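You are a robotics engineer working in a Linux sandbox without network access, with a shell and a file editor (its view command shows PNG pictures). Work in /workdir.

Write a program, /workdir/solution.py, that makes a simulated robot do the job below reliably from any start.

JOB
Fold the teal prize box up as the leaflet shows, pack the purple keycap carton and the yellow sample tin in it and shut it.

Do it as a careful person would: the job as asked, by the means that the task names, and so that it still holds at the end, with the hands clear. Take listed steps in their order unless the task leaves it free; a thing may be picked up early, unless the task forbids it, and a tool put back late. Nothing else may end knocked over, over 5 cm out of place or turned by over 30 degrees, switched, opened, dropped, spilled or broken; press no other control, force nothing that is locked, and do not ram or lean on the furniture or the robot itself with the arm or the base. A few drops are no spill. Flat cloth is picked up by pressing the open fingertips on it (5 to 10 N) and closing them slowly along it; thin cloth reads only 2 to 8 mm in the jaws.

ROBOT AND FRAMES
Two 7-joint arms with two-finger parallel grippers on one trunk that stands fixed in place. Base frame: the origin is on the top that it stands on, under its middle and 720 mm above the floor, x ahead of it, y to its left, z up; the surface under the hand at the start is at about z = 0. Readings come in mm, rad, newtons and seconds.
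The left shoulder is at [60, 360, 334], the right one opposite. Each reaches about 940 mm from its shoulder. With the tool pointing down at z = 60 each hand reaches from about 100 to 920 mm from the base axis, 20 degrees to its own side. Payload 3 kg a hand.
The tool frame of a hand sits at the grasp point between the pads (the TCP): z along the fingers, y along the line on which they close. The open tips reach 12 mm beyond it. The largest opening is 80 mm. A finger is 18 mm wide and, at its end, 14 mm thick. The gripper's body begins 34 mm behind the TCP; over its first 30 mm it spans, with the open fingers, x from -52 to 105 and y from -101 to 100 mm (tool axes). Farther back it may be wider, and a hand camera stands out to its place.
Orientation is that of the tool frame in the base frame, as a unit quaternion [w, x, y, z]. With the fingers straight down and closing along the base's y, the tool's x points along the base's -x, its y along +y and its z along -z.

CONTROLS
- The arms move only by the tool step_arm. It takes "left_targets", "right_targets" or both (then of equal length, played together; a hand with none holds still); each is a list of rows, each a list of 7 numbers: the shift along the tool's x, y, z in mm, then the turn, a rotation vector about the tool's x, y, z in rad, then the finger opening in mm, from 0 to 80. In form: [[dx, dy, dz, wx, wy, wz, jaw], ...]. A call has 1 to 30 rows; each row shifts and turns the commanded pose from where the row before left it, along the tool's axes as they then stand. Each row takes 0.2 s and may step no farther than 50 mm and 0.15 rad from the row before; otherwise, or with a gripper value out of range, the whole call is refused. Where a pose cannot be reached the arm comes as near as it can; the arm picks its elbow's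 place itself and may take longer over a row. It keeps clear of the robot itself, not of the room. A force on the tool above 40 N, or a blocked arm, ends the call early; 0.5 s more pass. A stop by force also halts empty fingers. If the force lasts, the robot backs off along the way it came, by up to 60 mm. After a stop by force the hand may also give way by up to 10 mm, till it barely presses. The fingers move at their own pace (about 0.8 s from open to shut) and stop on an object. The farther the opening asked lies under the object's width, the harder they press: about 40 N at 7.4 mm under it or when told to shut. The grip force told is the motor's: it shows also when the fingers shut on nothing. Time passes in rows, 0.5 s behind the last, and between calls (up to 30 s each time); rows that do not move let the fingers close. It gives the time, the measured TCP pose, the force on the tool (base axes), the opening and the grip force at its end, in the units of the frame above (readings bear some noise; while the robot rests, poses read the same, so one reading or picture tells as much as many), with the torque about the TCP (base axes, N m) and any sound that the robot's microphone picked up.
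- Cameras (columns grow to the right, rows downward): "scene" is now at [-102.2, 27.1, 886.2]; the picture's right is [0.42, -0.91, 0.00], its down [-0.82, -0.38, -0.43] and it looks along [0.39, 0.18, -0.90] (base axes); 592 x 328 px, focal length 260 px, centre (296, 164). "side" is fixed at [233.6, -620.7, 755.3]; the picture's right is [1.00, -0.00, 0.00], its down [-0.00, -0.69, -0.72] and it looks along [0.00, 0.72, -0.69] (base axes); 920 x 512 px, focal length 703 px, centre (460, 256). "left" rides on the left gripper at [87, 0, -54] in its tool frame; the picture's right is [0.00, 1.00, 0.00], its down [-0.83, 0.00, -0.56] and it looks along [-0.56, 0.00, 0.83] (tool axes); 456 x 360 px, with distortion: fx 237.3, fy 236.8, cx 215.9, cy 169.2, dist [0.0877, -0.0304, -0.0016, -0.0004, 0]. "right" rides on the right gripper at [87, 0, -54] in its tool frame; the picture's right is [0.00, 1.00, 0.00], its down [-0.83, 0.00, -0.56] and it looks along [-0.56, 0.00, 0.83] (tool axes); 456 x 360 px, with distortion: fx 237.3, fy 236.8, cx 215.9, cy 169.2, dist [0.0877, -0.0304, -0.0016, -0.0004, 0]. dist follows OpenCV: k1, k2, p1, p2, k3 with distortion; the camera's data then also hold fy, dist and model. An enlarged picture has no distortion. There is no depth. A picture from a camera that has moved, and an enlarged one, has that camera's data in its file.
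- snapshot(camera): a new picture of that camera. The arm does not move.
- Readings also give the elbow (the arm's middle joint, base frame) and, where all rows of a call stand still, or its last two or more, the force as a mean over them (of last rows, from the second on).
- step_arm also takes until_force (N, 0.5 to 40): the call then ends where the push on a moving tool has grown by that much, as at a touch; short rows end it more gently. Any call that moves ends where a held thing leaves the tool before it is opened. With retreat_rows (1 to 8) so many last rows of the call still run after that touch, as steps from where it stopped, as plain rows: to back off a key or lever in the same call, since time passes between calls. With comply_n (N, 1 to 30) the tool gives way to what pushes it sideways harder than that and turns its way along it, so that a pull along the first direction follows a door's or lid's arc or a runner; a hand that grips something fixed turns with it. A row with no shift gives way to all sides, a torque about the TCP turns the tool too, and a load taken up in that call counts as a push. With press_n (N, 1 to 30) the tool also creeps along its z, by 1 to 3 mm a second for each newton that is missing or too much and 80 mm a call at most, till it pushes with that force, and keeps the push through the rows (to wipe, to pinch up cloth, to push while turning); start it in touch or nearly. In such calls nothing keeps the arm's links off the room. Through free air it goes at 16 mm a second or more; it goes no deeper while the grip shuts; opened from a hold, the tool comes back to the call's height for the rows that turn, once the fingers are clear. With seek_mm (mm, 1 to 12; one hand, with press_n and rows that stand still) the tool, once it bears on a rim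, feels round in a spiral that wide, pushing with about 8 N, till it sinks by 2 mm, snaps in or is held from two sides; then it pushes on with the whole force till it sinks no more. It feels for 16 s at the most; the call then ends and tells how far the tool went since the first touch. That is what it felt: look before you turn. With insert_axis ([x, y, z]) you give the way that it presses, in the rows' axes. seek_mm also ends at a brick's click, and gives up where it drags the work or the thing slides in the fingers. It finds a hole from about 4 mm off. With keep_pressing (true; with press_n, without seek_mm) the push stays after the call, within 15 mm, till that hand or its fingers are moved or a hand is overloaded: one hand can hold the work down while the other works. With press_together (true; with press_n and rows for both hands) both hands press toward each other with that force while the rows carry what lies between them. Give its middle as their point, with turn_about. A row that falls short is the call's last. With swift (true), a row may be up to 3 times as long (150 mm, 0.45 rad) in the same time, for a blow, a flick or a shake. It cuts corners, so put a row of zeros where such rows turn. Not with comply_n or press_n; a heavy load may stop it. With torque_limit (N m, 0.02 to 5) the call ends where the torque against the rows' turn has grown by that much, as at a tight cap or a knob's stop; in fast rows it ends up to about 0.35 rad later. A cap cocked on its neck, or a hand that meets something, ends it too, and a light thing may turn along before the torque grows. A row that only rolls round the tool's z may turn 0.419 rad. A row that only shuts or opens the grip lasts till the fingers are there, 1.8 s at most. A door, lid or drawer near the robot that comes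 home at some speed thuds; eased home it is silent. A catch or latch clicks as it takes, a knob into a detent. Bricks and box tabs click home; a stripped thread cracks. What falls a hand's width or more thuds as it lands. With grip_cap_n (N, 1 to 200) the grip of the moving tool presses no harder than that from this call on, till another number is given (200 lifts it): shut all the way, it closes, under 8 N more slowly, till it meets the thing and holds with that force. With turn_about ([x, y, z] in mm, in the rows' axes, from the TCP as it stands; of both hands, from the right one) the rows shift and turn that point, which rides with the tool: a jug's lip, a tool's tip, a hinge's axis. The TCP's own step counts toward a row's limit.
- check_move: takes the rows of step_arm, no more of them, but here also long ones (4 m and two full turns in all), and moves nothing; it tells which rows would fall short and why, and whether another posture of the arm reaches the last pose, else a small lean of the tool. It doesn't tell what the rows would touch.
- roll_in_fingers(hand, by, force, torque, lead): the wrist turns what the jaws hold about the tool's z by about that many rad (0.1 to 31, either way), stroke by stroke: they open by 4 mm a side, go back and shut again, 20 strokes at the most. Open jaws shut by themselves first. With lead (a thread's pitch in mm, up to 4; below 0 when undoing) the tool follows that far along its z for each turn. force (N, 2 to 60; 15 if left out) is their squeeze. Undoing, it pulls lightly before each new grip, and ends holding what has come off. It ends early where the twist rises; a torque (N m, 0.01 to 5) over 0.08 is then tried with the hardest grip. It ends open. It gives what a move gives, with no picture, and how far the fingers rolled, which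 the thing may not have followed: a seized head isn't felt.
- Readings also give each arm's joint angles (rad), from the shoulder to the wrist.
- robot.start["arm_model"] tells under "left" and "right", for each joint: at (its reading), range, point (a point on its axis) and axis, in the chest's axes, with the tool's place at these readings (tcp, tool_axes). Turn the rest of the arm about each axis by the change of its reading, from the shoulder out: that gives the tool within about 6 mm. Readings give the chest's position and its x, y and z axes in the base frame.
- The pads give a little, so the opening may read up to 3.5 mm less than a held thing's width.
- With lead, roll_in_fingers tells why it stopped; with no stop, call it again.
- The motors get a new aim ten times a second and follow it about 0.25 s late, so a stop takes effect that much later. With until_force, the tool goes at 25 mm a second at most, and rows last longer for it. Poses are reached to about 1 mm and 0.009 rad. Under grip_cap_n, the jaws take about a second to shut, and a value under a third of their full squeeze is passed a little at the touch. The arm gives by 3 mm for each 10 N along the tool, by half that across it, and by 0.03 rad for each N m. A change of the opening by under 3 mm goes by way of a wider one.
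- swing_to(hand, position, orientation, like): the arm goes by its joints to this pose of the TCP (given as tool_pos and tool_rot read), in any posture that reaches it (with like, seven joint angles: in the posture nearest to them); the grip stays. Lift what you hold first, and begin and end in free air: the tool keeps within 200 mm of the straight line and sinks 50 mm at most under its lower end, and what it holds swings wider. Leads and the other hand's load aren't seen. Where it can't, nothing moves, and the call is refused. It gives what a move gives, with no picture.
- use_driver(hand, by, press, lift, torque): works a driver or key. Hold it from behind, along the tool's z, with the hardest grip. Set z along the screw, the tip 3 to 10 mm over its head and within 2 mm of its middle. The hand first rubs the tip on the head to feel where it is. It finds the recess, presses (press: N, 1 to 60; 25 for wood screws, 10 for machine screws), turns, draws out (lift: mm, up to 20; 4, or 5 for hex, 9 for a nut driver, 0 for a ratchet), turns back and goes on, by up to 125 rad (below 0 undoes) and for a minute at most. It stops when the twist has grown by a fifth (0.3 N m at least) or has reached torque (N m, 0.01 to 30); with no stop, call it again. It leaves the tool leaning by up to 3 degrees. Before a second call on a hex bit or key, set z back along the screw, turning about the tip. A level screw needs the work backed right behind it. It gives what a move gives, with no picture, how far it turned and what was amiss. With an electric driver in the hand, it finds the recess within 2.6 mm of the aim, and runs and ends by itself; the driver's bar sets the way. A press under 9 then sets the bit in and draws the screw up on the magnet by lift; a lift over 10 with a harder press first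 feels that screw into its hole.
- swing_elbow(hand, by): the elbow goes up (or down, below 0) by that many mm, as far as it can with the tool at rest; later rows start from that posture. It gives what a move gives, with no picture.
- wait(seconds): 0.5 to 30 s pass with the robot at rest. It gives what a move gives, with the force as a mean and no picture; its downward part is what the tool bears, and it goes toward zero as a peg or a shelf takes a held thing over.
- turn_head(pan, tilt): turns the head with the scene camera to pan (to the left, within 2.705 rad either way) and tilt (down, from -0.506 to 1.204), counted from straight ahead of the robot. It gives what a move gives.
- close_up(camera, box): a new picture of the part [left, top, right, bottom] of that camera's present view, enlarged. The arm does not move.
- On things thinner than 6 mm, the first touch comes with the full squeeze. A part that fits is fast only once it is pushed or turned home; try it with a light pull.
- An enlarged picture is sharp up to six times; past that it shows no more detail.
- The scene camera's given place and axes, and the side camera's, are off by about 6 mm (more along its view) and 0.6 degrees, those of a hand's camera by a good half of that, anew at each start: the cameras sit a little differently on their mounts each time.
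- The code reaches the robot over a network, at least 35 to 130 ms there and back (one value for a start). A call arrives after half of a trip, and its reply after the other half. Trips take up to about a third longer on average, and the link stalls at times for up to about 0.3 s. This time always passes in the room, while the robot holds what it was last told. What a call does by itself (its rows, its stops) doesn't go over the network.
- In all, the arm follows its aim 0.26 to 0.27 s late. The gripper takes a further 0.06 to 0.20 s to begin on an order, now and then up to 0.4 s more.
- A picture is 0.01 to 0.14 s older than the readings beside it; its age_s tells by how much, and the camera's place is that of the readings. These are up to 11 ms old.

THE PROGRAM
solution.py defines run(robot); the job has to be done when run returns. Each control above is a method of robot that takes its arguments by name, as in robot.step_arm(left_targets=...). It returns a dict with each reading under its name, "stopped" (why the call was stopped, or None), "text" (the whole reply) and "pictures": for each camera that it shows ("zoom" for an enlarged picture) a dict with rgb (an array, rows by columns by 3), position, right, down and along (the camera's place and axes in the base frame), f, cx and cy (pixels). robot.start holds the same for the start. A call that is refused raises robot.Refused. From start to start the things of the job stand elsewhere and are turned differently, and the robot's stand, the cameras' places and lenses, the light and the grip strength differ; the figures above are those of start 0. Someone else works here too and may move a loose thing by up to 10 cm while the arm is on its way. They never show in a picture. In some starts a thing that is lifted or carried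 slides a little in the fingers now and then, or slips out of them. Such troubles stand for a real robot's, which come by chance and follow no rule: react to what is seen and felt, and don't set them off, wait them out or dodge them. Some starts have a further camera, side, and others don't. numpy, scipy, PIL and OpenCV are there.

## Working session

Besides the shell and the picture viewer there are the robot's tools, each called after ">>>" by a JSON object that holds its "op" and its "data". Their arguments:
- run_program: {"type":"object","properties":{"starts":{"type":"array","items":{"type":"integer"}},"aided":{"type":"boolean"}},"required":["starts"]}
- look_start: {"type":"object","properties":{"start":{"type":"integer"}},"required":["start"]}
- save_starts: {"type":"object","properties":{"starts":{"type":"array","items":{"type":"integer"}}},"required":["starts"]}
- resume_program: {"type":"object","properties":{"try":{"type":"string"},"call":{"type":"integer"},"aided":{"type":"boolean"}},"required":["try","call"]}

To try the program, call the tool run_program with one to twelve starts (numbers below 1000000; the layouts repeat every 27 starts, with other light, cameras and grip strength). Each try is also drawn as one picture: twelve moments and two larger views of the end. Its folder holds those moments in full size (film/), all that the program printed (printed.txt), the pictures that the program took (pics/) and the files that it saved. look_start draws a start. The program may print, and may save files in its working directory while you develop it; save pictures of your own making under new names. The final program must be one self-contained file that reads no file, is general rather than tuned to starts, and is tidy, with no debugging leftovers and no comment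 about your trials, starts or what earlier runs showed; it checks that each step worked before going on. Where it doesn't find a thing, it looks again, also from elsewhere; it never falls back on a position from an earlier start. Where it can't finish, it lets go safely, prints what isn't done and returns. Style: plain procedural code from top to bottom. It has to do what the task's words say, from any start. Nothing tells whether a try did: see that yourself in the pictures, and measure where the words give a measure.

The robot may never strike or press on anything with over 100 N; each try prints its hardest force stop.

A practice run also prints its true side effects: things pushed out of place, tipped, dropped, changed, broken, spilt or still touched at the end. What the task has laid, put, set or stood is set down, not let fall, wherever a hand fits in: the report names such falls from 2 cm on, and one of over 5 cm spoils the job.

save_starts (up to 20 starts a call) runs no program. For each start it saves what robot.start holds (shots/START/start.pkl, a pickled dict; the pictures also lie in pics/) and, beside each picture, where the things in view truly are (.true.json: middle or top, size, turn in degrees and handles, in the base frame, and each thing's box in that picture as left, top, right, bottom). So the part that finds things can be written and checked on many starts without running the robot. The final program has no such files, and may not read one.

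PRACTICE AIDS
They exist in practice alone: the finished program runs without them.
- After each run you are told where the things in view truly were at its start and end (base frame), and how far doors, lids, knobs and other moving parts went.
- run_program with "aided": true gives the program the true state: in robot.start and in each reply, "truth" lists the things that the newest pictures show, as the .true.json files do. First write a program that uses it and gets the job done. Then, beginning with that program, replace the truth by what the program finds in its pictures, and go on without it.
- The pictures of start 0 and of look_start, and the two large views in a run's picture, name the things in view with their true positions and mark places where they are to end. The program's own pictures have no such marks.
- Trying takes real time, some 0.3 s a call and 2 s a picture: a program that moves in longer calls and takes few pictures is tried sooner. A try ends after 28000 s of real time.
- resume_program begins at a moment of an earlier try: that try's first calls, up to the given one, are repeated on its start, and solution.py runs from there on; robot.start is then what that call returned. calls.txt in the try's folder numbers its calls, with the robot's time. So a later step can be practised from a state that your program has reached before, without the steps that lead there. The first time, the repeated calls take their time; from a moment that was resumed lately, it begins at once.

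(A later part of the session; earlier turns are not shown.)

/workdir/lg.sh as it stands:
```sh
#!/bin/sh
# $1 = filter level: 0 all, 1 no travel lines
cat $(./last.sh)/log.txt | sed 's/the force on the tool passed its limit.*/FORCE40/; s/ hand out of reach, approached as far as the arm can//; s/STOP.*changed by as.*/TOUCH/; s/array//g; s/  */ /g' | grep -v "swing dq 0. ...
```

```bash
cd /workdir && cat src/d_plan.py src/e_steps.py
```

```text
# ---------------------------------------------------------------- planning

CELL = 10.
CORNER = np.array([-400., -900., 0.])
SHAPE = (135, 181, 75)
CELLS = CORNER + CELL * np.stack(np.meshgrid(*map(np.arange, SHAPE[:2]), 0, indexing='ij'), -1)[:, :, 0]
GRID = [np.arange(40., 561, 20), np.arange(-440., 501, 20), np.radians(np.arange(-180., 180, 10))]
POSES = np.stack(np.meshgrid(*GRID, indexing='ij'), -1)
HOVER = 105.
TWISTS = np.array([0., 0.35, -0.35, 0.7, -0.7, 1.05, -1.05])
ROOMY = 22.
HOME = np.array([-0.55, -0.3, 0., 2.2, 0., 1.25, -0.5])


def lookup(field, points):
    index = (points - CORNER)[..., :field.ndim] / CELL
    return ndimage.map_coordinates(field, np.moveaxis(index, -1, 0), order=1, mode='nearest')


def least_over_grid(field, points):
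    """For each pose of the grid, the least value of a map under these points of the box."""
    fine = ndimage.zoom(field, [(2 * n - 1) / n for n in field.shape], order=1)
    rows, columns = (np.round((GRID[i] - CORNER[i]) * 2 / CELL).astype(int) for i in (0, 1))
    least = np.empty(POSES.shape[:3])
    for i, yaw in enumerate(GRID[2]):
        shift = np.round(placed([0, 0, yaw], points) * 2 / CELL).astype(int)
        least[..., i] = fine[np.clip(rows[:, None, None] + shift[:, 0], 0, fine.shape[0] - 1),
                             np.clip(columns[:, None] + shift[:, 1], 0, fine.shape[1] - 1)].min(-1)
    return least


def map_room(heights, table):
    """Turn a map of the things' heights and of the table top into distances, with the robot's stand added."""
    z = CELL * np.arange(SHAPE[2])
    x, y = CELLS[..., 0, None], CELLS[..., 1, None]
    pole = np.hypot(x + 0.2 * np.maximum(z - 130, 0), y) < np.where(z <= 130, 44, 28)
    feet = np.hypot(x - np.clip(x, -20, 60), np.abs(y) - 360)
    shoulders = np.sqrt((x - SHOULDER[0]) ** 2 + (np.abs(y) + SHOULDER[1]) ** 2 + (z - SHOULDER[2]) ** 2) < 100
    solid = ((z < heights[..., None]) & (heights[..., None] > 0)) | pole | shoulders | (feet < np.where(z < 180, 105, 78)) & (z < 280)
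    state['space'] = (CELL * ndimage.distance_transform_edt(~solid) - CELL / 2).astype('f4')
    state['stand'] = signed_distance(((np.hypot(x, y) < 56) | (feet < 78))[..., 0])
    state['ground'] = signed_distance(heights > 0)
    state['table'] = -signed_distance(table)


def signed_distance(inside):
    return CELL * np.where(inside, 0.5 - ndimage.distance_transform_edt(inside), ndimage.distance_transform_edt(~inside) - 0.5)


def ball_gap(a, b, ra=WIDE, rb=WIDE):
    """Smallest gap between two sets of balls."""
    square = (a * a).sum(-1)[..., :, None] + (b * b).sum(-1)[..., None, :] - 2 * a @ b.swapaxes(-1, -2)
    return (np.sqrt(np.maximum(square, 0)) - ra[:, None] - rb).min((-1, -2))


def freedom(hand, q):
    """The room that an arm has toward its joints' ends, the things around and itself, and its balls."""
    balls = chain(hand, q)[2]
    around = (lookup(state['space'], balls[..., FIRST_FREE:, :]) - RADII[FIRST_FREE:]).min(-1)
    above = (balls[..., FIRST_FREE:FIRST_WRIST + 6, 2] - RADII[FIRST_FREE:FIRST_WRIST + 6]).min(-1) - 55
    own = ball_gap(balls[..., :FIRST_FREE, :], balls[..., FIRST_WRIST:, :], RADII[:FIRST_FREE], RADII[FIRST_WRIST:])
    return np.min([slack(q), around, above, own], 0), balls


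def body_gap(p, R, points):
    """Gap between the gripper's body and points or the table, in the same axes."""
    local = (points - p) @ R
    outside = np.maximum(BODY[:, 0] - local[:, None], local[:, None] - BODY[:, 1]).max(-1).min()
    return min(outside, p[2] + np.minimum(BODY[:, 0] * R[2], BODY[:, 1] * R[2]).sum(-1).min())


def ways(hand, options, poses, keep):
    """For each box pose, the best few postures in which an arm can go through the key poses of one of the options."""
    p = placed(poses, np.array([[key[0] for key in option['keys']] for option in options]))
    R = pose_axes(poses)[:, None, None] @ np.array([[key[1] for key in option['keys']] for option in options])
    hand_balls = p[..., None, :] + (BALLS[6][:, :3] - LINKS[6]) @ R.swapaxes(-1, -2)
    near = (lookup(state['space'], hand_balls) - BALLS[6][:, 3]).min((-1, -2))
    on_table = lookup(state['table'], placed(poses, np.array([option['spot'] for option in options])))
    which, choice = np.nonzero((near > 0) & (on_table > 25))
    q = posture(hand, p[which, choice][:, None], R[which, choice][:, None], TWISTS[:, None])
    fair = (slack(q).min(-1) > 8) & (np.abs(np.diff(q[..., [4, 5, 6]], axis=-2)).max((-1, -2), initial=0) < 1.2)
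    pair, twist = np.nonzero(fair & (np.cumsum(fair, 1) <= (7 if len(poses) == 1 else 3)))
    q, which, choice = q[pair, twist], which[pair], choice[pair]
    for k in range(1, q.shape[1] if len(poses) == 1 else 0):
        goal = p[which, choice, k], R[which, choice, k]
        halfway = follow(hand, q[:, k - 1], (p[which, choice, k - 1] + goal[0]) / 2, goal[1])
        q[:, k] = follow(hand, halfway, *goal)
    room, balls = freedom(hand, q)
    room = room.min(-1)
    liking = np.array([option.get('cost', 0.) for option in options])[choice] + 3 * np.abs(TWISTS[twist])
    order = np.lexsort((liking - np.minimum(room, ROOMY), which))
    best = {}
    for i in order[room[order] > 0]:
        if len(best.setdefault(which[i], [])) < keep:
            best[which[i]].append(i)
    return {n: {'room': room[i], 'cost': liking[i], 'q': q[i], 'balls': balls[i], 'choice': choice[i]} for n, i in best.items()}


def assignments(step, poses):
    """For each box pose, the best way to share a step between the arms: a score and each role's hand, option and posture."""
    results = [(-99., None)] * len(poses)
    keep = 80 if len(poses) == 1 else 16
    for worker in HANDS:
        working = ways(worker, step['worker'], poses, keep // 2)
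        open_poses = sorted(working)
        if not open_poses:
            continue
        holding = ways(OTHER[worker], step['holder'], poses[open_poses], keep)
        for i, held in holding.items():
            n = open_poses[i]
            work = working[n]
            a, b = held['balls'][:, None], work['balls'][None]
            gaps = np.minimum(ball_gap(a[:, :, -1:], b).min(-1), ball_gap(a[:, :, 0], b[:, :, 0]))
            room = np.minimum(np.minimum(held['room'][:, None], work['room']), gaps)
            score = np.where(room > 7, np.minimum(room, ROOMY) - 0.5 * (held['cost'][:, None] + work['cost']), -99)
            h, w = np.unravel_index(score.argmax(), score.shape)
            if score[h, w] > results[n][0]:
                results[n] = score[h, w], {
                    'room': room[h, w],
                    'holder': dict(step['holder'][held['choice'][h]], hand=OTHER[worker], q=held['q'][h]),
                    'worker': dict(step['worker'][work['choice'][w]], hand=worker, q=work['q'][w])}
    return results


def joints(hand):
    return reading(hand, 'joint angles')


def find_route(hand, start, goal, other):
    """Postures that take an arm from start to goal, clear of the things, the box and the other arm's posture; or None."""
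    other = chain(OTHER[hand], other)[2]
    if ball_gap(chain(hand, goal)[2], other) < 6:
        return None
    box = rim_points(state['bends'])
    box = placed(state['pose'], box[box[:, 2] > 70][::2])
    random = state['random']

    def spare_along(routes):
        q = routes[:, :-1, None] + np.linspace(0, 1, 56 // (routes.shape[1] - 1))[:, None] * np.diff(routes, axis=1)[:, :, None]
        q = q.reshape(len(routes), -1, 7)
        room, balls = freedom(hand, q)
        room = np.min([room, ball_gap(balls, other), (balls[..., 2] - RADII).min(-1) - 62], 0)
        if len(box):
            room = np.minimum(room, ball_gap(balls, box, RADII, np.full(len(box), 8.)))
        done = np.cumsum(np.abs(np.diff(q, axis=1, prepend=q[:, :1])).max(-1), 1)
        wanted = np.minimum(np.minimum(room[:, :1] - 3 + 60 * done, room[:, -1:] - 3 + 60 * (done[:, -1:] - done)), 25)
        return room - wanted, done[:, -1]

    routes = np.linspace(start, goal, 5)[None]
    for attempt in range(14):
        spare, length = spare_along(routes)
        if spare.min(1).max() > -attempt:
            route = routes[np.where(spare.min(1) > -attempt, length, np.inf).argmin()]
            for kept in ([0, 4], [0, 1, 4], [0, 3, 4], [0, 2, 4], [0, 1, 3, 4], [0, 1, 2, 4], [0, 2, 3, 4]):
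                if spare_along(route[None, kept])[0].min() > -attempt:
                    return route[kept]
            return route
        best = routes[np.argsort(length * (3 - np.minimum(spare, 0).mean(1)) - spare.min(1) / 4)[:5]]
        varied = best[random.integers(len(best), size=40)]
        varied[:, 1:4] += random.normal(size=(40, 3, 7)) * random.choice([0, 0.05, 0.15, 0.3], (40, 3, 1))
        lifted = [follow(hand, np.tile(q, (30, 1)), chain(hand, q)[0] + UP * random.uniform(0, 150, (30, 1)), chain(hand, q)[1])
                  for q in (start, goal)]
        pull = random.uniform(0, 1, (30, 1)) * min(attempt, 1)
        middle = (1 - pull) * (lifted[0] + lifted[1]) / 2 + pull * HOME + random.normal(0, 0.1 * min(attempt, 6), (30, 7))
        fresh = np.stack([np.tile(start, (30, 1)), lifted[0], middle, lifted[1], np.tile(goal, (30, 1))], 1)
        routes = np.concatenate([best, varied, fresh])
    return None


def travel(goals):
    """Take the arms by their joints to these postures, one after the other; by way of their rest posture if need be."""
    for attempt in range(4):
        now = {hand: joints(hand) for hand in HANDS}
        moves = [(hand, q) for hand, q in goals.items() if np.abs(q - now[hand]).max() > 0.02][::(-1) ** attempt]
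        orders = [moves, moves[::-1]][:len(moves) or 1] + [[(hand, HOME)] + order for hand in HANDS for order in (moves, moves[::-1])
                                                           if order and order[0][0] != hand and np.abs(now[hand] - HOME).max() > 0.2]
        for order in orders:
            postures, routes = dict(now), []
            for hand, q in order:
                route = find_route(hand, postures[hand], q, postures[OTHER[hand]])
                if route is None:
                    break
                postures[hand] = q
                routes.append((hand, route))
            else:
                break
        else:
            break
        if all(swing(hand, q) for hand, route in routes for q0, q1 in zip(route, route[1:])
               for q in np.linspace(q0, q1, int(np.abs(q1 - q0).max() / 1.4) + 2)[1:]):
            return
    raise Trouble('the arms have no free way')


def park():
    travel({hand: HOME for hand in sorted(HANDS, key=lambda hand: np.abs(joints(hand) - HOME)[:2].sum())})


# ---------------------------------------------------------------- what each step asks of the two hands

U, V = np.eye(3)[:2]
HOLD_JAW = 76.
LEAN = 20.


def hovering(p, R):
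    return np.append(p[:2], max(HOVER, p[2] + 45)), R


def holder_options(spots, away, bends, facings, leans=(0, 15, 28, 42)):
    """Ways to press the card onto the table with open fingertips, leaning away from the other hand."""
    walls = rim_points(bends)
    options = []
    for spot in spots:
        for facing in facings:
            for lean in leans:
                R = tool(facing, away * lean)
                p = tip_at(spot + 3 * UP, R, HOLD_JAW)
                if abs(R[2, 1]) < 0.01 and body_gap(p, R, walls) > 2:
                    options.append({'keys': [hovering(p, R), (p, R)], 'spot': spot, 'cost': lean / 6})
    return options


def against(part, angle, R, lap):
    """Tool position that puts the closed fingertips behind a panel that stands at this angle, lap below its edge."""
    out = part['out']
    lean = np.degrees(np.arcsin(-R[:, 2] @ out))
    ray, back = (turned(part['axis'], angle) @ d for d in (out, -UP))
    edge = part['hinge'] + part['reach'] * ray + 1.5 * back
    corner = edge + lap * (R[:, 2] if angle < 90 - lean else -ray)
    corner = corner + back * max(0, 2 * PAD[0] * np.sin(np.radians(angle + lean - 180)))
    return corner - TIP * R[:, 2] + PAD[0] * np.cross(part['axis'], R[:, 2])


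def flat_step(name, peak, bends):
    """Lift a flat panel by its edge and push it over."""
    part = PANELS[name]
    out, side = part['out'], part['axis']
    middle = part['hinge'] * [1, 1, 0] + (16 * V if 'wing' in name else 0)
    part = dict(part, hinge=middle + 1.5 * UP, reach=108.5 if name == 'front wall' else part['reach'])
    depth = middle @ out - (PANELS[part['parent']]['outline'] @ out).min()
    spots = [middle - out * d for d in (depth - 13, depth - 36, depth - 60)]
    workers = []
    for facing in (out, -out):
        upright, leaning = tool(facing), tool(facing, out * LEAN)
        p = tip_at(middle + out * (part['reach'] + 6), upright, toward=-out)
        keys = [hovering(p, upright), (p, upright), (against(part, 50, upright, 0) - 5 * out, upright), (against(part, 25, leaning, 10), leaning),
                (against(part, peak, leaning, 15), leaning)]
        workers.append({'keys': keys, 'spot': p * [1, 1, 0], 'facing': facing, 'part': part, 'peak': peak})
    return {'holder': holder_options(spots, -out, bends, (out, -out)), 'worker': workers}


def far_holders(bends, toward):
    """Ways to hold the sheet by its lid end (toward 1) or its front end (toward -1)."""
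    options = []
    for v in ((150, 200, 250) if toward > 0 else (-150, -172)):
        options += holder_options([v * V], toward * V, bends, (V, -V), (0, 15, 30))
        for sign in (1, -1):
            for u in (0, 55) if toward > 0 else ():
                options += holder_options([max(v, 185) * V + sign * u * U], sign * U, bends, (U, -U), (0, 25))
    return options


def on_ear(name, angle, facing, side=83.):
    """Tool pose that has an ear between the fingers when it stands at this angle."""
    ear = PANELS[name]
    wall = PANELS[ear['parent']]
    F, t = panel_frames({ear['parent']: side, name: angle})[name]
    x, z = facing * ear['out'], -wall['out']
    return F @ (131 * wall['out'] + 114 * ear['out'] + 1.5 * UP) + t, F @ np.column_stack([x, np.cross(z, x), z])


def ear_step(name, bends):
    workers = []
    for facing in (1, -1):
        keys = [on_ear(name, angle, facing) for angle in (0, 45, 90, 148, 90)]
        workers.append({'keys': [hovering(*keys[0]), *keys, hovering(*keys[-1])], 'spot': np.zeros(3), 'name': name,
                        'facing': facing, 'jaw': 44})
    return {'holder': far_holders(bends, -PANELS[name]['out'][1]), 'worker': workers}


def on_inner_wall(front, inner, along):
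    """A point on the back of the inner wall when the front wall and the inner wall stand at these angles to the table."""
    F, t = panel_frames({'front wall': front, 'wall top': 0.75 * (inner - front), 'inner wall': 0.25 * (inner - front)})['inner wall']
    return F @ [0, -136.3 - along, 0] + t


def front_step(bends):
    """One hand holds a side upright by pinching it, so that the front wall has something to stop against."""
    workers, holders = [], []
    for facing in (1, -1):
        R = tool(facing * U)
        for u in (60, -60):
            keys = [(tip_at(np.array(point, float), R), R) for point in ((0, -206, 0), (u, -228, 8), (u, -135, 75), (u, -60, 57), (u, -73, 10))]
            workers.append({'keys': [hovering(*keys[0]), *keys, hovering(*keys[-1])], 'spot': -206 * V, 'shift': u})
        for sign in (1, -1):
            for v, lean in ((54, 0), (54, 15), (54, 30)):
                R = tool(facing * V, lean * V)
                p = np.array([sign * 89.5, v, 45.])
                holders.append({'keys': [hovering(p, R), (p, R)], 'spot': np.zeros(3), 'pinch': True, 'jaw': 44, 'cost': lean / 6})
    return {'holder': holders, 'worker': workers}


# ---------------------------------------------------------------- where the box can go

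def pose_distance(a, b):
    return np.sqrt(((a - b)[..., :2] ** 2).sum(-1) + (200 * wrapped((a - b)[..., 2])) ** 2)


def box_room(least, bends):
    """Gap between the box and the things around, the robot's stand and the table's edge."""
    rim = rim_points(bends)[::2]
    return np.min([least(state['ground'], rim), least(state['table'], PANELS['floor']['outline'] * 0.6 + 25 * V),
                   least(state['stand'], np.vstack([rim[rim[:, 2] > 4], np.zeros(3)]))], 0)


def room_at(poses, bends):
    return box_room(lambda field, points: lookup(field, placed(poses, points)).min(-1), bends)


def grips(bends):
    """Ways to pinch a panel that stands up, as a handle to slide the box by."""
    walls = rim_points(bends)
    options = []
    for name, shifts in (('left side', (0, 40, -40)), ('right side', (0, 40, -40)), ('left lid wing', (15,)),
                         ('right lid wing', (15,)), ('lid flap', (0, 45, -45)), ('front wall', (0, 50, -50))):
        if not 60 < bends.get(name, 0) < 125:
            continue
        part, (F, t) = PANELS[name], panel_frames({name: max(bends[name], 90)})[name]
        lean = -part['out'] * max(bends[name] - 90, 0)
        for shift in shifts:
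            point = part['hinge'] + part['out'] * (part['reach'] - 9) + shift * np.abs(part['axis'])
            p = F @ point + t + (3.4 * V if name == 'front wall' else 0)
            for facing in (part['axis'], -part['axis']):
                R = tool(facing, lean)
                if body_gap(p, R, walls) > 2:
                    options.append({'keys': [hovering(p, R), (p, R)], 'spot': np.zeros(3), 'name': name,
                                    'cost': abs(shift) / 20 + 4 * ('lid' in name)})
    return options or pressing_grips()


def pressing_grips():
    """Ways to drag the flat sheet by pressing on one of its small panels, which turn best under the fingers."""
    options = []
    for u, v, jaw, cost in ((99, 203, 76, 0), (116, 102, 26, 8), (116, -102, 26, 8), (116, 0, 76, 20)):
        for spot in (np.array([u, v, 3.]), np.array([-u, v, 3.])):
            for facing, lean in ((U, 0), (-U, 0), (U, 20), (-U, 20), (U, -25), (-U, -25)):
                R = tool(facing, facing * lean)
                p = tip_at(spot, R, jaw)
                options.append({'keys': [hovering(p, R), (p, R)], 'spot': spot, 'jaw': jaw, 'cost': cost + abs(lean) / 8})
    return options


def pose_graph(bends):
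    """Effort of sliding the box from its pose to each pose of the grid, the way back from each, and the room there."""
    room = box_room(least_over_grid, bends)
    handles = [least_over_grid(state['space'][..., 9] - 36, p + BALLS[6][2:9, :3] * [1, 1, 0] @ R.T)
               for p, R in (option['keys'][1] for option in grips(bends))]
    price = 1 + np.clip(20 - room, 0, None) ** 2 / 40 + (np.clip(12 - np.max(handles, 0), 0, None) if handles else 0)
    index = np.arange(room.size).reshape(room.shape)
    links = []
    for shift in np.argwhere(np.ones((3, 3, 3)))[14:] - 1:
        target = np.roll(index, -shift, (0, 1, 2))
        inside = (np.abs(POSES.reshape(-1, 3)[target] - POSES)[..., :2].max(-1) < 30) & (np.minimum(room, room.flat[target]) > -15)
        length = np.linalg.norm(shift * [20, 20, 35])
        links.append((length * (price + price.flat[target])[inside] / 2, index[inside], target[inside]))
    apart = pose_distance(POSES, state['pose'])
    near = apart < 42
    links.append((apart[near] * price[near] + 1e-3, np.full(near.sum(), room.size), index[near]))
    weight, a, b = map(np.concatenate, zip(*links))
    graph = sparse.csr_matrix((weight, (a, b)), shape=(room.size + 1,) * 2)
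    effort, before = csgraph.dijkstra(graph, directed=False, indices=room.size, return_predecessors=True)
    return effort[:-1], before[:-1], room.ravel()


def way_to(goal, before):
    """A smoothed row of poses from the box's pose to a pose of the grid."""
    way = []
    while goal < len(before):
        way.insert(0, POSES.reshape(-1, 3)[goal])
        goal = before[goal]
    way = np.array([state['pose'], *way])
    way[:, 2] = np.unwrap(way[:, 2])
    way[1:-1] = (way[:-2] + 2 * way[1:-1] + way[2:]) / 4
    return way
```

```bash
cd /workdir && cat src/f_do.py src/dbg.py src/truth_room.py src/x_common.py src/x_exp.py
```

```text
# ---------------------------------------------------------------- working on the box

def at(point):
    return placed(state['pose'], point)


def toward(direction):
    return pose_axes(state['pose']) @ direction


def touch(hand, shift, force=2.):
    """Move slowly until something is felt; returns where the tool then is."""
    if not move(hand, [aim(hand)[0] + shift], step=0.8, until_force=force):
        raise Trouble('the %s hand felt nothing where it should have' % hand)
    return tool_pose(hand)[0]


def take_places(plan):
    """Bring both hands over their work and press the card down with the holding one."""
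    holder, worker = plan['holder'], plan['worker']
    travel({role['hand']: role['q'][0] for role in sorted((holder, worker), key=lambda role: -np.abs(role['q'][0] - HOME)[:2].sum())})
    move(holder['hand'], [on_box(*holder['keys'][0])], holder.get('jaw', HOLD_JAW))
    move(worker['hand'], [on_box(*worker['keys'][0])], worker.get('jaw', 0))
    hand, (p, R) = holder['hand'], on_box(*holder['keys'][1])
    if holder.get('pinch'):
        pinch(hand, p, R)
    else:
        lower(hand, p + 4 * UP, R)
        touch(hand, -11 * UP, 4)
    stay(hand, 6, press_n=20 if holder.get('pinch') else 26, insert_axis=(-R[2]).tolist(), keep_pressing=True)


def pinch(hand, p, R):
    """Take a standing panel firmly between the fingers."""
    move(hand, [(p - depth * R[:, 2], R) for depth in (36, 24)])
    settle(hand)
    move(hand, [p - depth * R[:, 2] for depth in (10, 3, 0, 0)])
    move(hand, [p] * 5, 0)
    ang('pinched')  #D
    if not 1.2 < reading(hand, 'opening') < 8:
        raise Trouble('the %s hand did not get hold of the card' % hand)


def leave_places(plan):
    for role in (plan['worker'], plan['holder']):
        if role.get('pinch'):
            move(role['hand'], [aim(role['hand'])[0]] * 2, 30)
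        rise(role['hand'], role['keys'][0][0][2])


def feel_edge(hand, p, R, out):
    """From p beside the card, find the table and then the card's edge. Returns the tool's place at the edge, just over the table."""
    lower(hand, p + 3 * UP, R)
    table = touch(hand, -10 * UP)[2]
    p = np.append(aim(hand)[0][:2], table + 1.2)
    move(hand, [p, p - out, p - out])
    p[2] += np.clip(table + 1.2 - tool_pose(hand)[0][2], -1, 1)
    move(hand, [p - 1.5 * out])
    felt = touch(hand, -13 * out)
    return aim(hand)[0] + UP * np.clip(table + 0.8 - felt[2], -1, 0.5)


def fold_flat(plan):
    """Lever a flat panel up by its edge, get the fingers behind it, and push it over as far as planned."""
    role = plan['worker']
    hand, part, peak = role['hand'], role['part'], role['peak']
    out, reach = toward(part['out']), part['reach']
    p, R = on_box(*role['keys'][1])
    edge = feel_edge(hand, p, R, out)
    error = out * ((edge - p) @ out + 6)
    log('    edge error', error @ out)  #D

    def pin(angle, squeeze):
        ray, back = (toward(turned(part['axis'], angle) @ d) for d in (part['out'], -UP))
        return edge + (reach - squeeze) * ray + 1.5 * (back + UP) - reach * out

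    lifted = min(peak, 50)
    move(hand, [pin(0, squeeze) for squeeze in (2, 4, SQUEEZE, SQUEEZE)])
    move(hand, [pin(angle, SQUEEZE + angle / 50) for angle in (1, 2.5, 5, 8, 11, 15)])
    ang('15')  #D
    move(hand, [pin(angle, SQUEEZE + angle / 50) for angle in np.linspace(19, lifted, 9)])
    ang('lifted')  #D
    rest = 0.65 * (lifted - 16)
    move(hand, [pin(angle, (angle - lifted) * 0.2) for angle in np.linspace(lifted, rest, 5)] + [pin(rest, -6) + 3 * out])
    ang('rest')  #D
    if peak == lifted:
        return
    leaning = role['keys'][3][1]

    def behind(angle, lap, gap=0.):
        p, R = on_box(against(part, angle, leaning, lap), leaning)
        return p + error + gap * out, R

    move(hand, [behind(rest, 8, 7), behind(rest, 8, 2)], step=8)
    move(hand, [behind(angle, np.interp(angle, [rest, 60], [8, 15]), -1) for angle in np.arange(rest, 70, 4)])
    ang('70')  #D
    move(hand, [behind(angle, 15) for angle in (*np.arange(74, peak - 3, 6), peak)])
    note(state['robot'].wait(seconds=5))
    ang('peak')  #D
    move(hand, [behind(angle, 15) for angle in np.linspace(peak, 0.65 * (peak - 16) - 12, 7)] + [behind(0.65 * (peak - 16) - 12, 15, 8)])
    move(hand, [(aim(hand)[0] + 40 * UP, R)])
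    ang('done')  #D


SQUEEZE = 6.


def best_grip(way):
    """The hand, grip and posture that take the box farthest along a row of poses."""
    options = grips(state['bends'])
    best = (-99., None)
    for hand in HANDS:
        found = ways(hand, options, way[:1], 80).get(0)
        if found is None:
            continue
        other = chain(OTHER[hand], HOME)[2]
        p, R = (np.array([options[i]['keys'][1][k] for i in found['choice']]) for k in (0, 1))
        spots = np.array([options[i]['spot'] for i in found['choice']])
        q, room = found['q'][:, 1], np.minimum(found['room'], ROOMY)
        for count, pose in enumerate(way[1:], 2):
            q = follow(hand, q, placed(pose, p), pose_axes(pose) @ R)
            free, balls = freedom(hand, q)
            room = np.min([room, free, ball_gap(balls, other), lookup(state['table'], placed(pose, spots)) - 20], 0)
            lifted = freedom(hand, follow(hand, q, placed(pose, p) + 70 * UP, pose_axes(pose) @ R))[0]
            score = 40 * count / len(way) + 10 * (count == len(way)) + np.minimum(room, lifted) - found['cost'] / 2
            score[np.minimum(room, lifted) < 3] = -99
            i = score.argmax()
            if score[i] > best[0]:
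                best = score[i], dict(options[found['choice'][i]], hand=hand, q=found['q'][i], way=way[:count])
    if best[1] is None:
        raise Trouble('no hand can take hold of the box to slide it')
    return best[1]


def slide(way):
    """Slide the box some way along a row of poses, by a standing panel or, while it is flat, by pressing on it."""
    flat = 'jaw' in grips(state['bends'])[0]
    role = best_grip(way[:6] if flat else way)
    hand, way, (p, R) = role['hand'], role['way'], role['keys'][1]
    log('SLIDE', hand, role.get('name', role['spot']), len(way), way[-1] * [1, 1, 57.3])  #D
    travel({OTHER[hand]: HOME, hand: role['q'][0]})
    move(hand, [on_box(*role['keys'][0])], role.get('jaw', 40))
    if flat:
        lower(hand, *on_box(p + 4 * UP, R))
        touch(hand, -11 * UP)
        press = {'press_n': 15, 'insert_axis': (-R[2]).tolist()}
        stay(hand, 3, **press)
        p = p + UP * (aim(hand)[0][2] - p[2])
        state['pose'] = way[-1].copy()
        for pose in way[1:]:
            move(hand, [(np.append(placed(pose, p)[:2], aim(hand)[0][2]), pose_axes(pose) @ R)], step=4, turn=0.03, **press)
    else:
        pinch(hand, *on_box(p, R))
        poses = [(placed(pose, p + 2 * UP), pose_axes(pose) @ R) for pose in way]
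        move(hand, poses + [poses[-1][0] - 2 * UP] * 2, step=25, turn=0.1)
        state['pose'] = way[-1].copy()
        move(hand, [aim(hand)[0]] * 3, 30)
    rise(hand)
    ang('let go')  #D


def fold_ear(plan):
    """Take an ear loosely between the fingers and swing it round its crease, far enough for it to stay."""
    role = plan['worker']
    hand = role['hand']

    def arc(start, end):
        return [on_box(*on_ear(role['name'], angle, role['facing'])) for angle in np.linspace(start, end, int(abs(end - start) / 7) + 2)]

    p, R = arc(0, 0)[0]
    lower(hand, p, R)
    stay(hand, 3)
    move(hand, [p] * 4, 5.5)
    ang('forked')  #D
    move(hand, arc(0, 148))
    note(state['robot'].wait(seconds=5))
    ang('peak')  #D
    move(hand, arc(148, 86))
    move(hand, [aim(hand)[0]] * 2 + [on_box(*on_ear(role['name'], 86, role['facing'], 91))] * 3, 0, step=4)
    ang('nudged')  #D
    move(hand, [aim(hand)[0]] * 2, 22)
    ang('done')  #D


def fold_front(plan):
    """Roll the front wall, its top and the inner wall over the ears, then pinch them together so that the tabs catch."""
    role = plan['worker']
    hand, out = role['hand'], toward(-V)
    p, R = on_box(*role['keys'][1])
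    edge = feel_edge(hand, p, R, out)
    error = out * ((edge - p) @ out + 6)
    log('    edge error', error @ out)  #D

    def pin(angle, squeeze):
        return edge + toward(on_inner_wall(0, angle, 48.7 - squeeze) - on_inner_wall(0, 0, 48.7))

    move(hand, [pin(0, squeeze) for squeeze in (2, 4, SQUEEZE, SQUEEZE)])
    move(hand, [pin(angle, SQUEEZE + angle / 50) for angle in (1, 2.5, 5, 8, 11, 15)])
    ang('15')  #D
    move(hand, [pin(angle, SQUEEZE + angle / 50) for angle in np.linspace(19, 45, 7)])
    move(hand, [pin(angle, SQUEEZE + angle / 50) for angle in np.linspace(49, 70, 6)])
    ang('lifted')  #D
    move(hand, [pin(angle, (angle - 70) * 0.15) for angle in np.linspace(70, 24, 6)] + [pin(24, -6) + 30 * out])
    ang('rest')  #D
    jaw = 58.
    error = error + toward(role['shift'] * U)

    def pusher(corner):
        return at(corner + TIP * UP - (PAD[1] + jaw / 2) * V) + error

    def behind(front, inner):
        return pusher(on_inner_wall(front, inner, 48.7) - 15 * UP if inner < 90 else on_inner_wall(front, inner, np.interp(inner, [120, 165], [33.7, 52])))

    move(hand, [behind(0, 24) + 10 * out] * 4 + [behind(0, 24) + 3 * out], jaw)
    fronts, inners = (0, 8, 20, 38, 64, 88, 90, 90), (24, 40, 60, 90, 108, 132, 156, 180)
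    for low, high in ((24, 90), (90, 132), (132, 156), (156, 180)):
        move(hand, [behind(np.interp(inner, inners, fronts), inner) for inner in np.arange(low, high + 1, 3)[1:]])
        ang(high)  #D
    for low, high in ((0, 20), (20, 40), (40, 55)):
        move(hand, [pusher(np.array([0, -55 + 37 * np.cos(a), 57 - 37 * np.sin(a)])) for a in np.radians(np.arange(low, high + 1, 4))])
        ang(180 + high)  #D
    move(hand, [pusher(np.array([0, -35., 12]))], step=3)
    ang('down')  #D

    def astride(jaw, roll=0.):
        tilted = turned(toward(U), roll) @ R
        return at(np.array([0, -77.5 + jaw / 2, 12])) + error - TIP * tilted[:, 2], tilted

    move(hand, [astride(44)] * 3, 44)
    move(hand, [astride(26)] * 3, 26)
    ang(26)  #D
    move(hand, [astride(18)] * 6, 0)
    ang(0)  #D
    for roll, jaw in ((4, 14), (8, 10), (0, 10), (-3, 10)):
        move(hand, [astride(jaw, roll)] * 3, turn=0.03)
        ang(roll)  #D
    move(hand, [astride(10)] * 4, 11)
    stay(hand, 10, press_n=25)
    ang('pressed')  #D
    move(hand, [aim(hand)[0]] * 3, 30)
    ang('done')  #D


# ---- debugging layer
import time
np.set_printoptions(precision=1, suppress=True, linewidth=200)
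LOG = open('log.txt', 'w')
FULL = open('full.txt', 'w')
TRUE = {}
def log(*a): print(*a, file=LOG, flush=True)
_note = note
def note(reply):
    print(reply['text'], '\n', file=FULL, flush=True)
    for t in reply.get('truth') or []: TRUE[t['name'].replace('teal prize box', '').strip()] = t
    return _note(reply) if 'left_tool_pos' in reply else reply
def true_bends():
    return {n: t['now'] for n, t in TRUE.items() if 'now' in t}
def true_pose():
    b = TRUE['']; return np.array([b['centre'][0], b['centre'][1], np.radians(b['yaw'])])
def angles():
    if '' not in TRUE: return ''
    return ' '.join(f"{''.join(w[0] for w in n.split()).upper()}={a:.0f}" for n, a in sorted(true_bends().items()) if abs(a) > 0.4) + ' @' + str([TRUE[''].get(k) for k in ('centre', 'yaw', 'tilt')]).replace('.0', '')
def trace_move(hand, p, reply):
    B = pose_axes(state.get('pose', np.zeros(3))).T; m = tool_pose(hand)[0]; c = state.get('pose', np.zeros(3)) * [1, 1, 0]
    extra = [l[:130] for l in reply['text'].split('\n') if l and not l.startswith(('left_', 'right_', 'chest', 'head', 't:', 'stopped', 'stops so', 'left joints', 'right joints')) and 'changed by as' not in l]
    stop = 'STOP ' + str(reply['stopped'])[11:70] if reply['stopped'] else ''
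    log(f"  t{reply['t']:.0f} {hand[0]}", B @ (m - c), 'e', B @ (m - p), 'F', B @ reading(hand, 'contact_force'), 'j', reply[hand + '_opening'], stop, extra or '')
def trace_swing(hand, q, reply):
    d = np.abs(joints(hand) - q).max()
    log(f"  t{reply['t']:.0f} {hand[0]} swing dq {d:.2f} e", tool_pose(hand)[0] - aim(hand)[0], reply['stopped'] or '')
def ang(text=''): log('    >', text, angles(), state['reply'].get('sound') or '')
def proj(p, X):
    d = np.array(X, float) - p['position']; z = d @ p['along']
    return p['cx'] + p['f'] * (d @ p['right']) / z, p['cy'] + p['f'] * (d @ p['down']) / z
def peek(cam, point, w=60):
    if cam not in state.setdefault('cams', {}): state['cams'][cam] = note(state['robot'].snapshot(camera=cam))['pictures'][cam]
    u, v = proj(state['cams'][cam], placed(state['pose'], np.array(point, float)))
    H, W = {'side': (512, 920), 'scene': (328, 592)}[cam]
    u = np.clip(u, w, W - w); v = np.clip(v, w * .556, H - w * .556)
    note(state['robot'].close_up(camera=cam, box=[float(b) for b in (u - w, v - w * .555, u + w, v + w * .555)]))


def true_room(things, family):
    heights = np.zeros(SHAPE[:2]); x, y = CELLS[..., 0], CELLS[..., 1]
    def local(c, yaw):
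        a = np.radians(yaw); return (x - c[0]) * np.cos(a) + (y - c[1]) * np.sin(a), -(x - c[0]) * np.sin(a) + (y - c[1]) * np.cos(a)
    def rect(c, yaw, size, h):
        u, v = local(c, yaw); np.maximum(heights, h * ((abs(u) < size[0] / 2 + 3) & (abs(v) < size[1] / 2 + 3)), out=heights)
    def blob(c, r, h):
        np.maximum(heights, h * np.sqrt(np.clip(1 - (np.hypot(x - c[0], y - c[1]) / r) ** 4, 0, 1)), out=heights)
    def leaflet(c, yaw):
        u, v = local(c, yaw); np.maximum(heights, np.clip((v + 102) * 2.7, 0, 270) * ((abs(u) < 215) & (v < 100)), out=heights)
    for n in ('purple keycap carton', 'yellow sample tin'):
        if n in things and things[n]['centre'][2] > 13.5: rect(things[n]['centre'], things[n]['yaw'], things[n]['size'], 25)
    if 'prizes board' in things: rect(things['prizes board']['centre'], things['prizes board']['yaw'], (160, 160), 8)
    elif 'yellow sample tin' in things: rect((np.array(things['purple keycap carton']['centre']) + things['yellow sample tin']['centre']) / 2, things['yellow sample tin']['yaw'], (160, 160), 8)
    if family == 'B':
        blob(things['orange t-shirt']['centre'] if 'orange t-shirt' in things else (361, -240), 120, 95)
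        leaflet((-10, -228), 135); table = (x + y < 721) & (x - y < 1150)
    else:
        leaflet(things['leaflet']['centre'], things['leaflet']['yaw'])
        e, d = (0, 0) if family == 'A' else (50, 350)
        blob((308 + e, 318 + d), 122, 95); blob((556 + e, -639 + d), 125, 95); rect((314 + e, -626 + d), 0, (244, 220), 22)
        table = (x > -110 + e) & (x < 700 + e) & (y < 650 + d) & (y > -900)
    return heights, table
FAMILY = {s: 'A' for s in (4, 5, 7, 8, 9, 10, 12, 13, 14, 15, 16, 24, 25)} | {s: 'C' for s in (1, 18, 22, 23, 26)} | {s: 'B' for s in (0, 2, 3, 6, 11, 17, 19, 20, 21)}


def begin(robot, start):
    import json
    state['robot'] = robot
    note(robot.start)
    state['aim'] = {hand: tool_pose(hand) for hand in HANDS}
    state['jaw'] = {hand: float(np.clip(round(reading(hand, 'opening').item()), 0, 80)) for hand in HANDS}
    things = {}
    for c in ['scene', 'side', 'left', 'right']:
        for t in json.load(open(f'/workdir/shots/{start}/pics/000_{c}.true.json'))['things']: things[t['name']] = t
    map_room(*true_room(things, FAMILY[start]))
    state['bends'] = true_bends()
    state['pose'] = np.array([*things['teal prize box']['centre'][:2], np.radians(things['teal prize box']['yaw'])])
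    if '' in TRUE: state['pose'] = true_pose()


def see(cam='scene'):
    state.setdefault('cams', {})[cam] = note(state['robot'].snapshot(camera=cam))['pictures'][cam]
    state['pose'] = true_pose(); state['bends'].update(true_bends())
    if cam == 'scene' and 'side' in state['cams']: see('side')
    else: ang('SEE')


def find_place(steps, limit=500):
    effort, before, room = pose_graph(state['bends'])
    free = np.nonzero((room > 10) & np.isfinite(effort))[0]
    free = np.random.default_rng(0).permutation(free)[:limit]
    total = np.full(len(free), 99.)
    for step in steps:
        s = np.array([r[0] for r in assignments(step, POSES.reshape(-1, 3)[free])])
        total = np.minimum(total, s); free, total = free[total > 0], total[total > 0]
    k = np.argmax(total - effort[free] / 150); log('PLACE', POSES.reshape(-1, 3)[free[k]] * [1, 1, 57.3], total[k], effort[free[k]], len(free))
    return free[k]


def bring(goal):
    for _ in range(8):
        if pose_distance(POSES.reshape(-1, 3)[goal], state['pose']) < 14: return
        slide(way_to(goal, pose_graph(state['bends'])[1])); park(); see()


def do(step, act):
    for attempt in range(3):
        score, plan = assignments(step, state['pose'][None])[0]
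        if score < 9 or attempt:
            bring(find_place([step])); score, plan = assignments(step, state['pose'][None])[0]
        log('PLAN', act.__name__, round(score), {r: (plan[r]['hand'], plan[r]['spot'], plan[r]['keys'][1][1][:, 0], plan[r]['keys'][1][1][:, 2]) for r in ('holder', 'worker')}, plan['room'].round())
        try: take_places(plan)
        except Trouble as why:
            log('TROUBLE', why)
            for hand in HANDS:
                if aim(hand)[0][2] < 100: rise(hand)
            continue
        act(plan); leave_places(plan); state['pose'] = true_pose(); state['bends'].update(true_bends())
        return


def run(robot):
    begin(robot, 23)
    state['bends'] = {'right side': 81, 'left side': 82, 'front wall': 4} | {n: 84 for n in PANELS if 'ear' in n}
    see(); see('side')
    b = state['bends']
    do(front_step(b), fold_front)
    park(); see()
```

```bash
cd /workdir && ls runs | head -60; ls pics tmp | head -120; cat last.sh; ls runs/044* runs/044*/pics
```

```text
003_start22
004_start22
005_start22
006_start24
007_start24
008_start11
009_start24
010_start24
011_start24
012_start24
013_start24
014_start24
015_start24
016_start11
017_start23
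018_start23
019_start23
020_start23
021_start23
022_start24
023_start12
024_start23
025_start23
026_start23
027_start23
028_start23
029_start23
030_start23
031_start23
032_start23
033_start23
034_start23
035_start23
036_start23
037_start23
038_start23
039_start23
040_start23
041_start23
042_start23
043_start23
044_start23
pics:

tmp:
a.png
maps.png
scenes0.png
scenes1.png
scenes2.png
t1.py
t2.py
t3.py
t4.py
x_ears.py
#!/bin/sh
ls -d runs/* | tail -${1:-1} | head -1
runs/044_start23:
calls.txt
film
film.png
full.txt
log.txt
pics
printed.txt
solution.py

runs/044_start23/pics:
460_side.json
460_side.png
461_scene.json
461_scene.png
462_side.json
462_side.png
511_scene.json
511_scene.png
512_side.json
512_side.png
```

```bash
cd /workdir && ./lg.sh 1 200 | tail -90
```

```text
 > SEE @[[379, 40, 2], 60, 0] 
 > SEE @[[379, 40, 2], 60, 0] 
PLAN fold_front 15 {'holder': ('left', ([0., 0., 0.]), ([ 0. , 0.9, -0.5]), ([ 0. , -0.5, -0.9])), 'worker': ('right', ([ -0., -206., -0.]), ([-1., 0., 0.]), ([ 0., 0., -1.]))} 17.0
 > pinched FW=6 IW=0 LBE=84 LFE=84 LS=90 RBE=85 RFE=84 RS=75 WT=-1 @[[378, 40, 2], 60, 0] 
 t862 l [-90.4 52.9 43.7] e [-0.9 -1.1 0. ] F [ 2.1 1.6 21.6] j 2.7 
 edge error -0.46420768567052395
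 t872 r [ 0.7 -197.5 14.5] e [ 0.7 -4. 2. ] F [ 2.9 -7.6 1.3] j 0.1 
 t874 r [ 0.3 -195.5 26.4] e [ 0.3 -3.4 1.5] F [ 3.5 -6.1 0.5] j 0.1 
 > 15 FW=12 IW=0 LBE=84 LFE=84 LS=90 RBE=85 RFE=84 RS=75 WT=1 @[[377, 40, 2], 60, 0] 
 t876 r [ 1.1 -184.7 50.3] e [ 1.1 -4.4 4. ] F [ 0.5 -9.5 3.6] j 0.1 
 t878 r [ 1.5 -165.8 60. ] e [ 1.5 -2.1 2.3] F [-2.1 -4.8 4.3] j 0.1 
 > lifted FW=6 IW=16 LBE=84 LFE=84 LS=90 RBE=85 RFE=84 RS=75 WT=44 @[[376, 41, 2], 61, 0] 
 > rest FW=9 IW=3 LBE=84 LFE=84 LS=90 RBE=85 RFE=84 RS=75 WT=19 @[[376, 41, 2], 61, 0] 
 t882 r [ 60.9 -229.3 21.5] e [ 0.9 -2.2 2.3] F [ 0.9 -3.2 1.4] j 57.5 
 t887 r [ 60.2 -164.5 86.5] e [ 0.2 -0.2 -0.2] F [-1. -2.5 0. ] j 57.3 
 > 90 FW=32 IW=13 LBE=84 LFE=85 LS=90 RBE=85 RFE=84 RS=75 WT=43 @[[376, 41, 2], 61, 0] 
 t890 r [ 60.6 -93.4 103.3] e [ 0.6 -0.2 1.1] F [ 0.7 -2.7 0.5] j 57.7 
 > 132 FW=87 IW=8 LBE=84 LFE=89 LS=90 RBE=85 RFE=92 RS=75 WT=32 @[[376, 41, 2], 61, 0] 
 t892 r [ 61.3 -72.8 94.4] e [ 1.3 -2. 2.3] F [-0.1 -4. 1.5] j 57.1 
 > 156 FW=91 IW=13 LBE=84 LFE=91 LS=90 RBE=85 RFE=101 RS=77 WT=46 @[[376, 42, 2], 62, 0] 
 t894 r [ 60.7 -61.9 74.2] e [ 0.7 -0.7 3.4] F [ 1.4 -3.1 4.8] j 57.3 
 > 180 FW=91 IW=15 LBE=84 LFE=94 LS=90 RBE=85 RFE=108 RS=84 WT=69 @[[376, 42, 2], 62, 0] 
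 t896 r [ 60.9 -62.2 59.1] e [0.9 1.1 2.6] F [-0.8 -0.1 4. ] j 57.8 
 > 200 FW=90 IW=14 LBE=84 LFE=92 LS=90 RBE=85 RFE=99 RS=91 WT=92 @[[376, 42, 2], 62, 0] 
 t898 r [ 60.9 -68.4 48.5] e [0.9 1.3 3.1] F [0.2 2.6 5.1] j 58.6 
 > 220 FW=89 IW=31 LBE=84 LFE=90 LS=90 RBE=85 RFE=91 RS=90 WT=97 @[[376, 42, 2], 62, 0] 
 t900 r [ 61.1 -72.9 43.5] e [1.1 2.4 3.5] F [0.2 2.3 5. ] j 58.4 
 > 235 FW=89 IW=42 LBE=84 LFE=90 LS=90 RBE=85 RFE=90 RS=90 WT=98 @[[376, 42, 2], 62, 0] 
 t902 r [ 61.2 -76.6 26.4] e [1.2 1.5 2.2] F [0.9 1.1 3. ] j 58.4 
 > down FW=89 IW=61 LBE=84 LFE=90 LS=90 RBE=85 RFE=90 RS=90 WT=97 @[[376, 42, 2], 62, 0] 
 t904 r [ 59.1 -63.5 24.8] e [-0.9 0.6 0.6] F [-1. 2.4 -0.7] j 26.4 
 > 26 FW=89 IW=62 LBE=84 LFE=90 LS=90 RBE=85 RFE=90 RS=90 WT=97 @[[377, 40, 2], 61, 0] 
 t906 r [ 59.7 -68.1 26.2] e [-0.3 -0. 2. ] F [-2. 0.9 3.3] j 17.1 
 > 0 FW=90 IW=92 LBE=84 LFE=90 LS=90 RBE=85 RFE=90 RS=88 WT=76 @[[378, 39, 2], 60, 0] 
 > 4 FW=90 IW=109 LBE=84 LFE=90 LS=90 RBE=85 RFE=90 RS=88 WT=70 @[[377, 40, 2], 61, 0] 
 t909 r [ 60.2 -72.1 26.5] e [0.2 1.7 2.4] F [-2.6 4.1 5.2] j 10.9 
 > 8 FW=90 IW=109 LBE=84 LFE=90 LS=90 RBE=85 RFE=90 RS=88 WT=71 @[[378, 40, 2], 61, 0] 
 t911 r [ 60. -72.4 26. ] e [ 0. -0.3 1.8] F [-1.4 2.4 3.8] j 9.6 ['heard: click, click']
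 > 0 FW=90 IW=100 LBE=84 LFE=90 LS=90 RBE=85 RFE=90 RS=89 WT=80 @[[378, 40, 2], 61, 0] 
 t912 r [ 60. -71.9 25.8] e [ 0. -0.5 1.6] F [-0.4 -0.9 2.3] j 9.6 
 > -3 FW=90 IW=100 LBE=84 LFE=90 LS=90 RBE=85 RFE=90 RS=89 WT=80 @[[378, 40, 2], 61, 0] 
 t916 r [ 61.3 -71.9 21.6] e [1.3 0.1 0. ] F [-10.1 4.1 23.4] j 11.3 
 > pressed FW=89 IW=89 LBE=84 LFE=90 LS=90 RBE=85 RFE=90 RS=89 WT=90 @[[378, 40, 1], 61, 0] 
 > done FW=90 IW=89 LBE=84 LFE=90 LS=90 RBE=85 RFE=90 RS=89 WT=90 @[[378, 40, 2], 61, 0] 
 > SEE FW=90 IW=89 LBE=82 LFE=90 LS=90 RBE=85 RFE=90 RS=89 WT=90 @[[378, 40, 2], 61, 0] 
```

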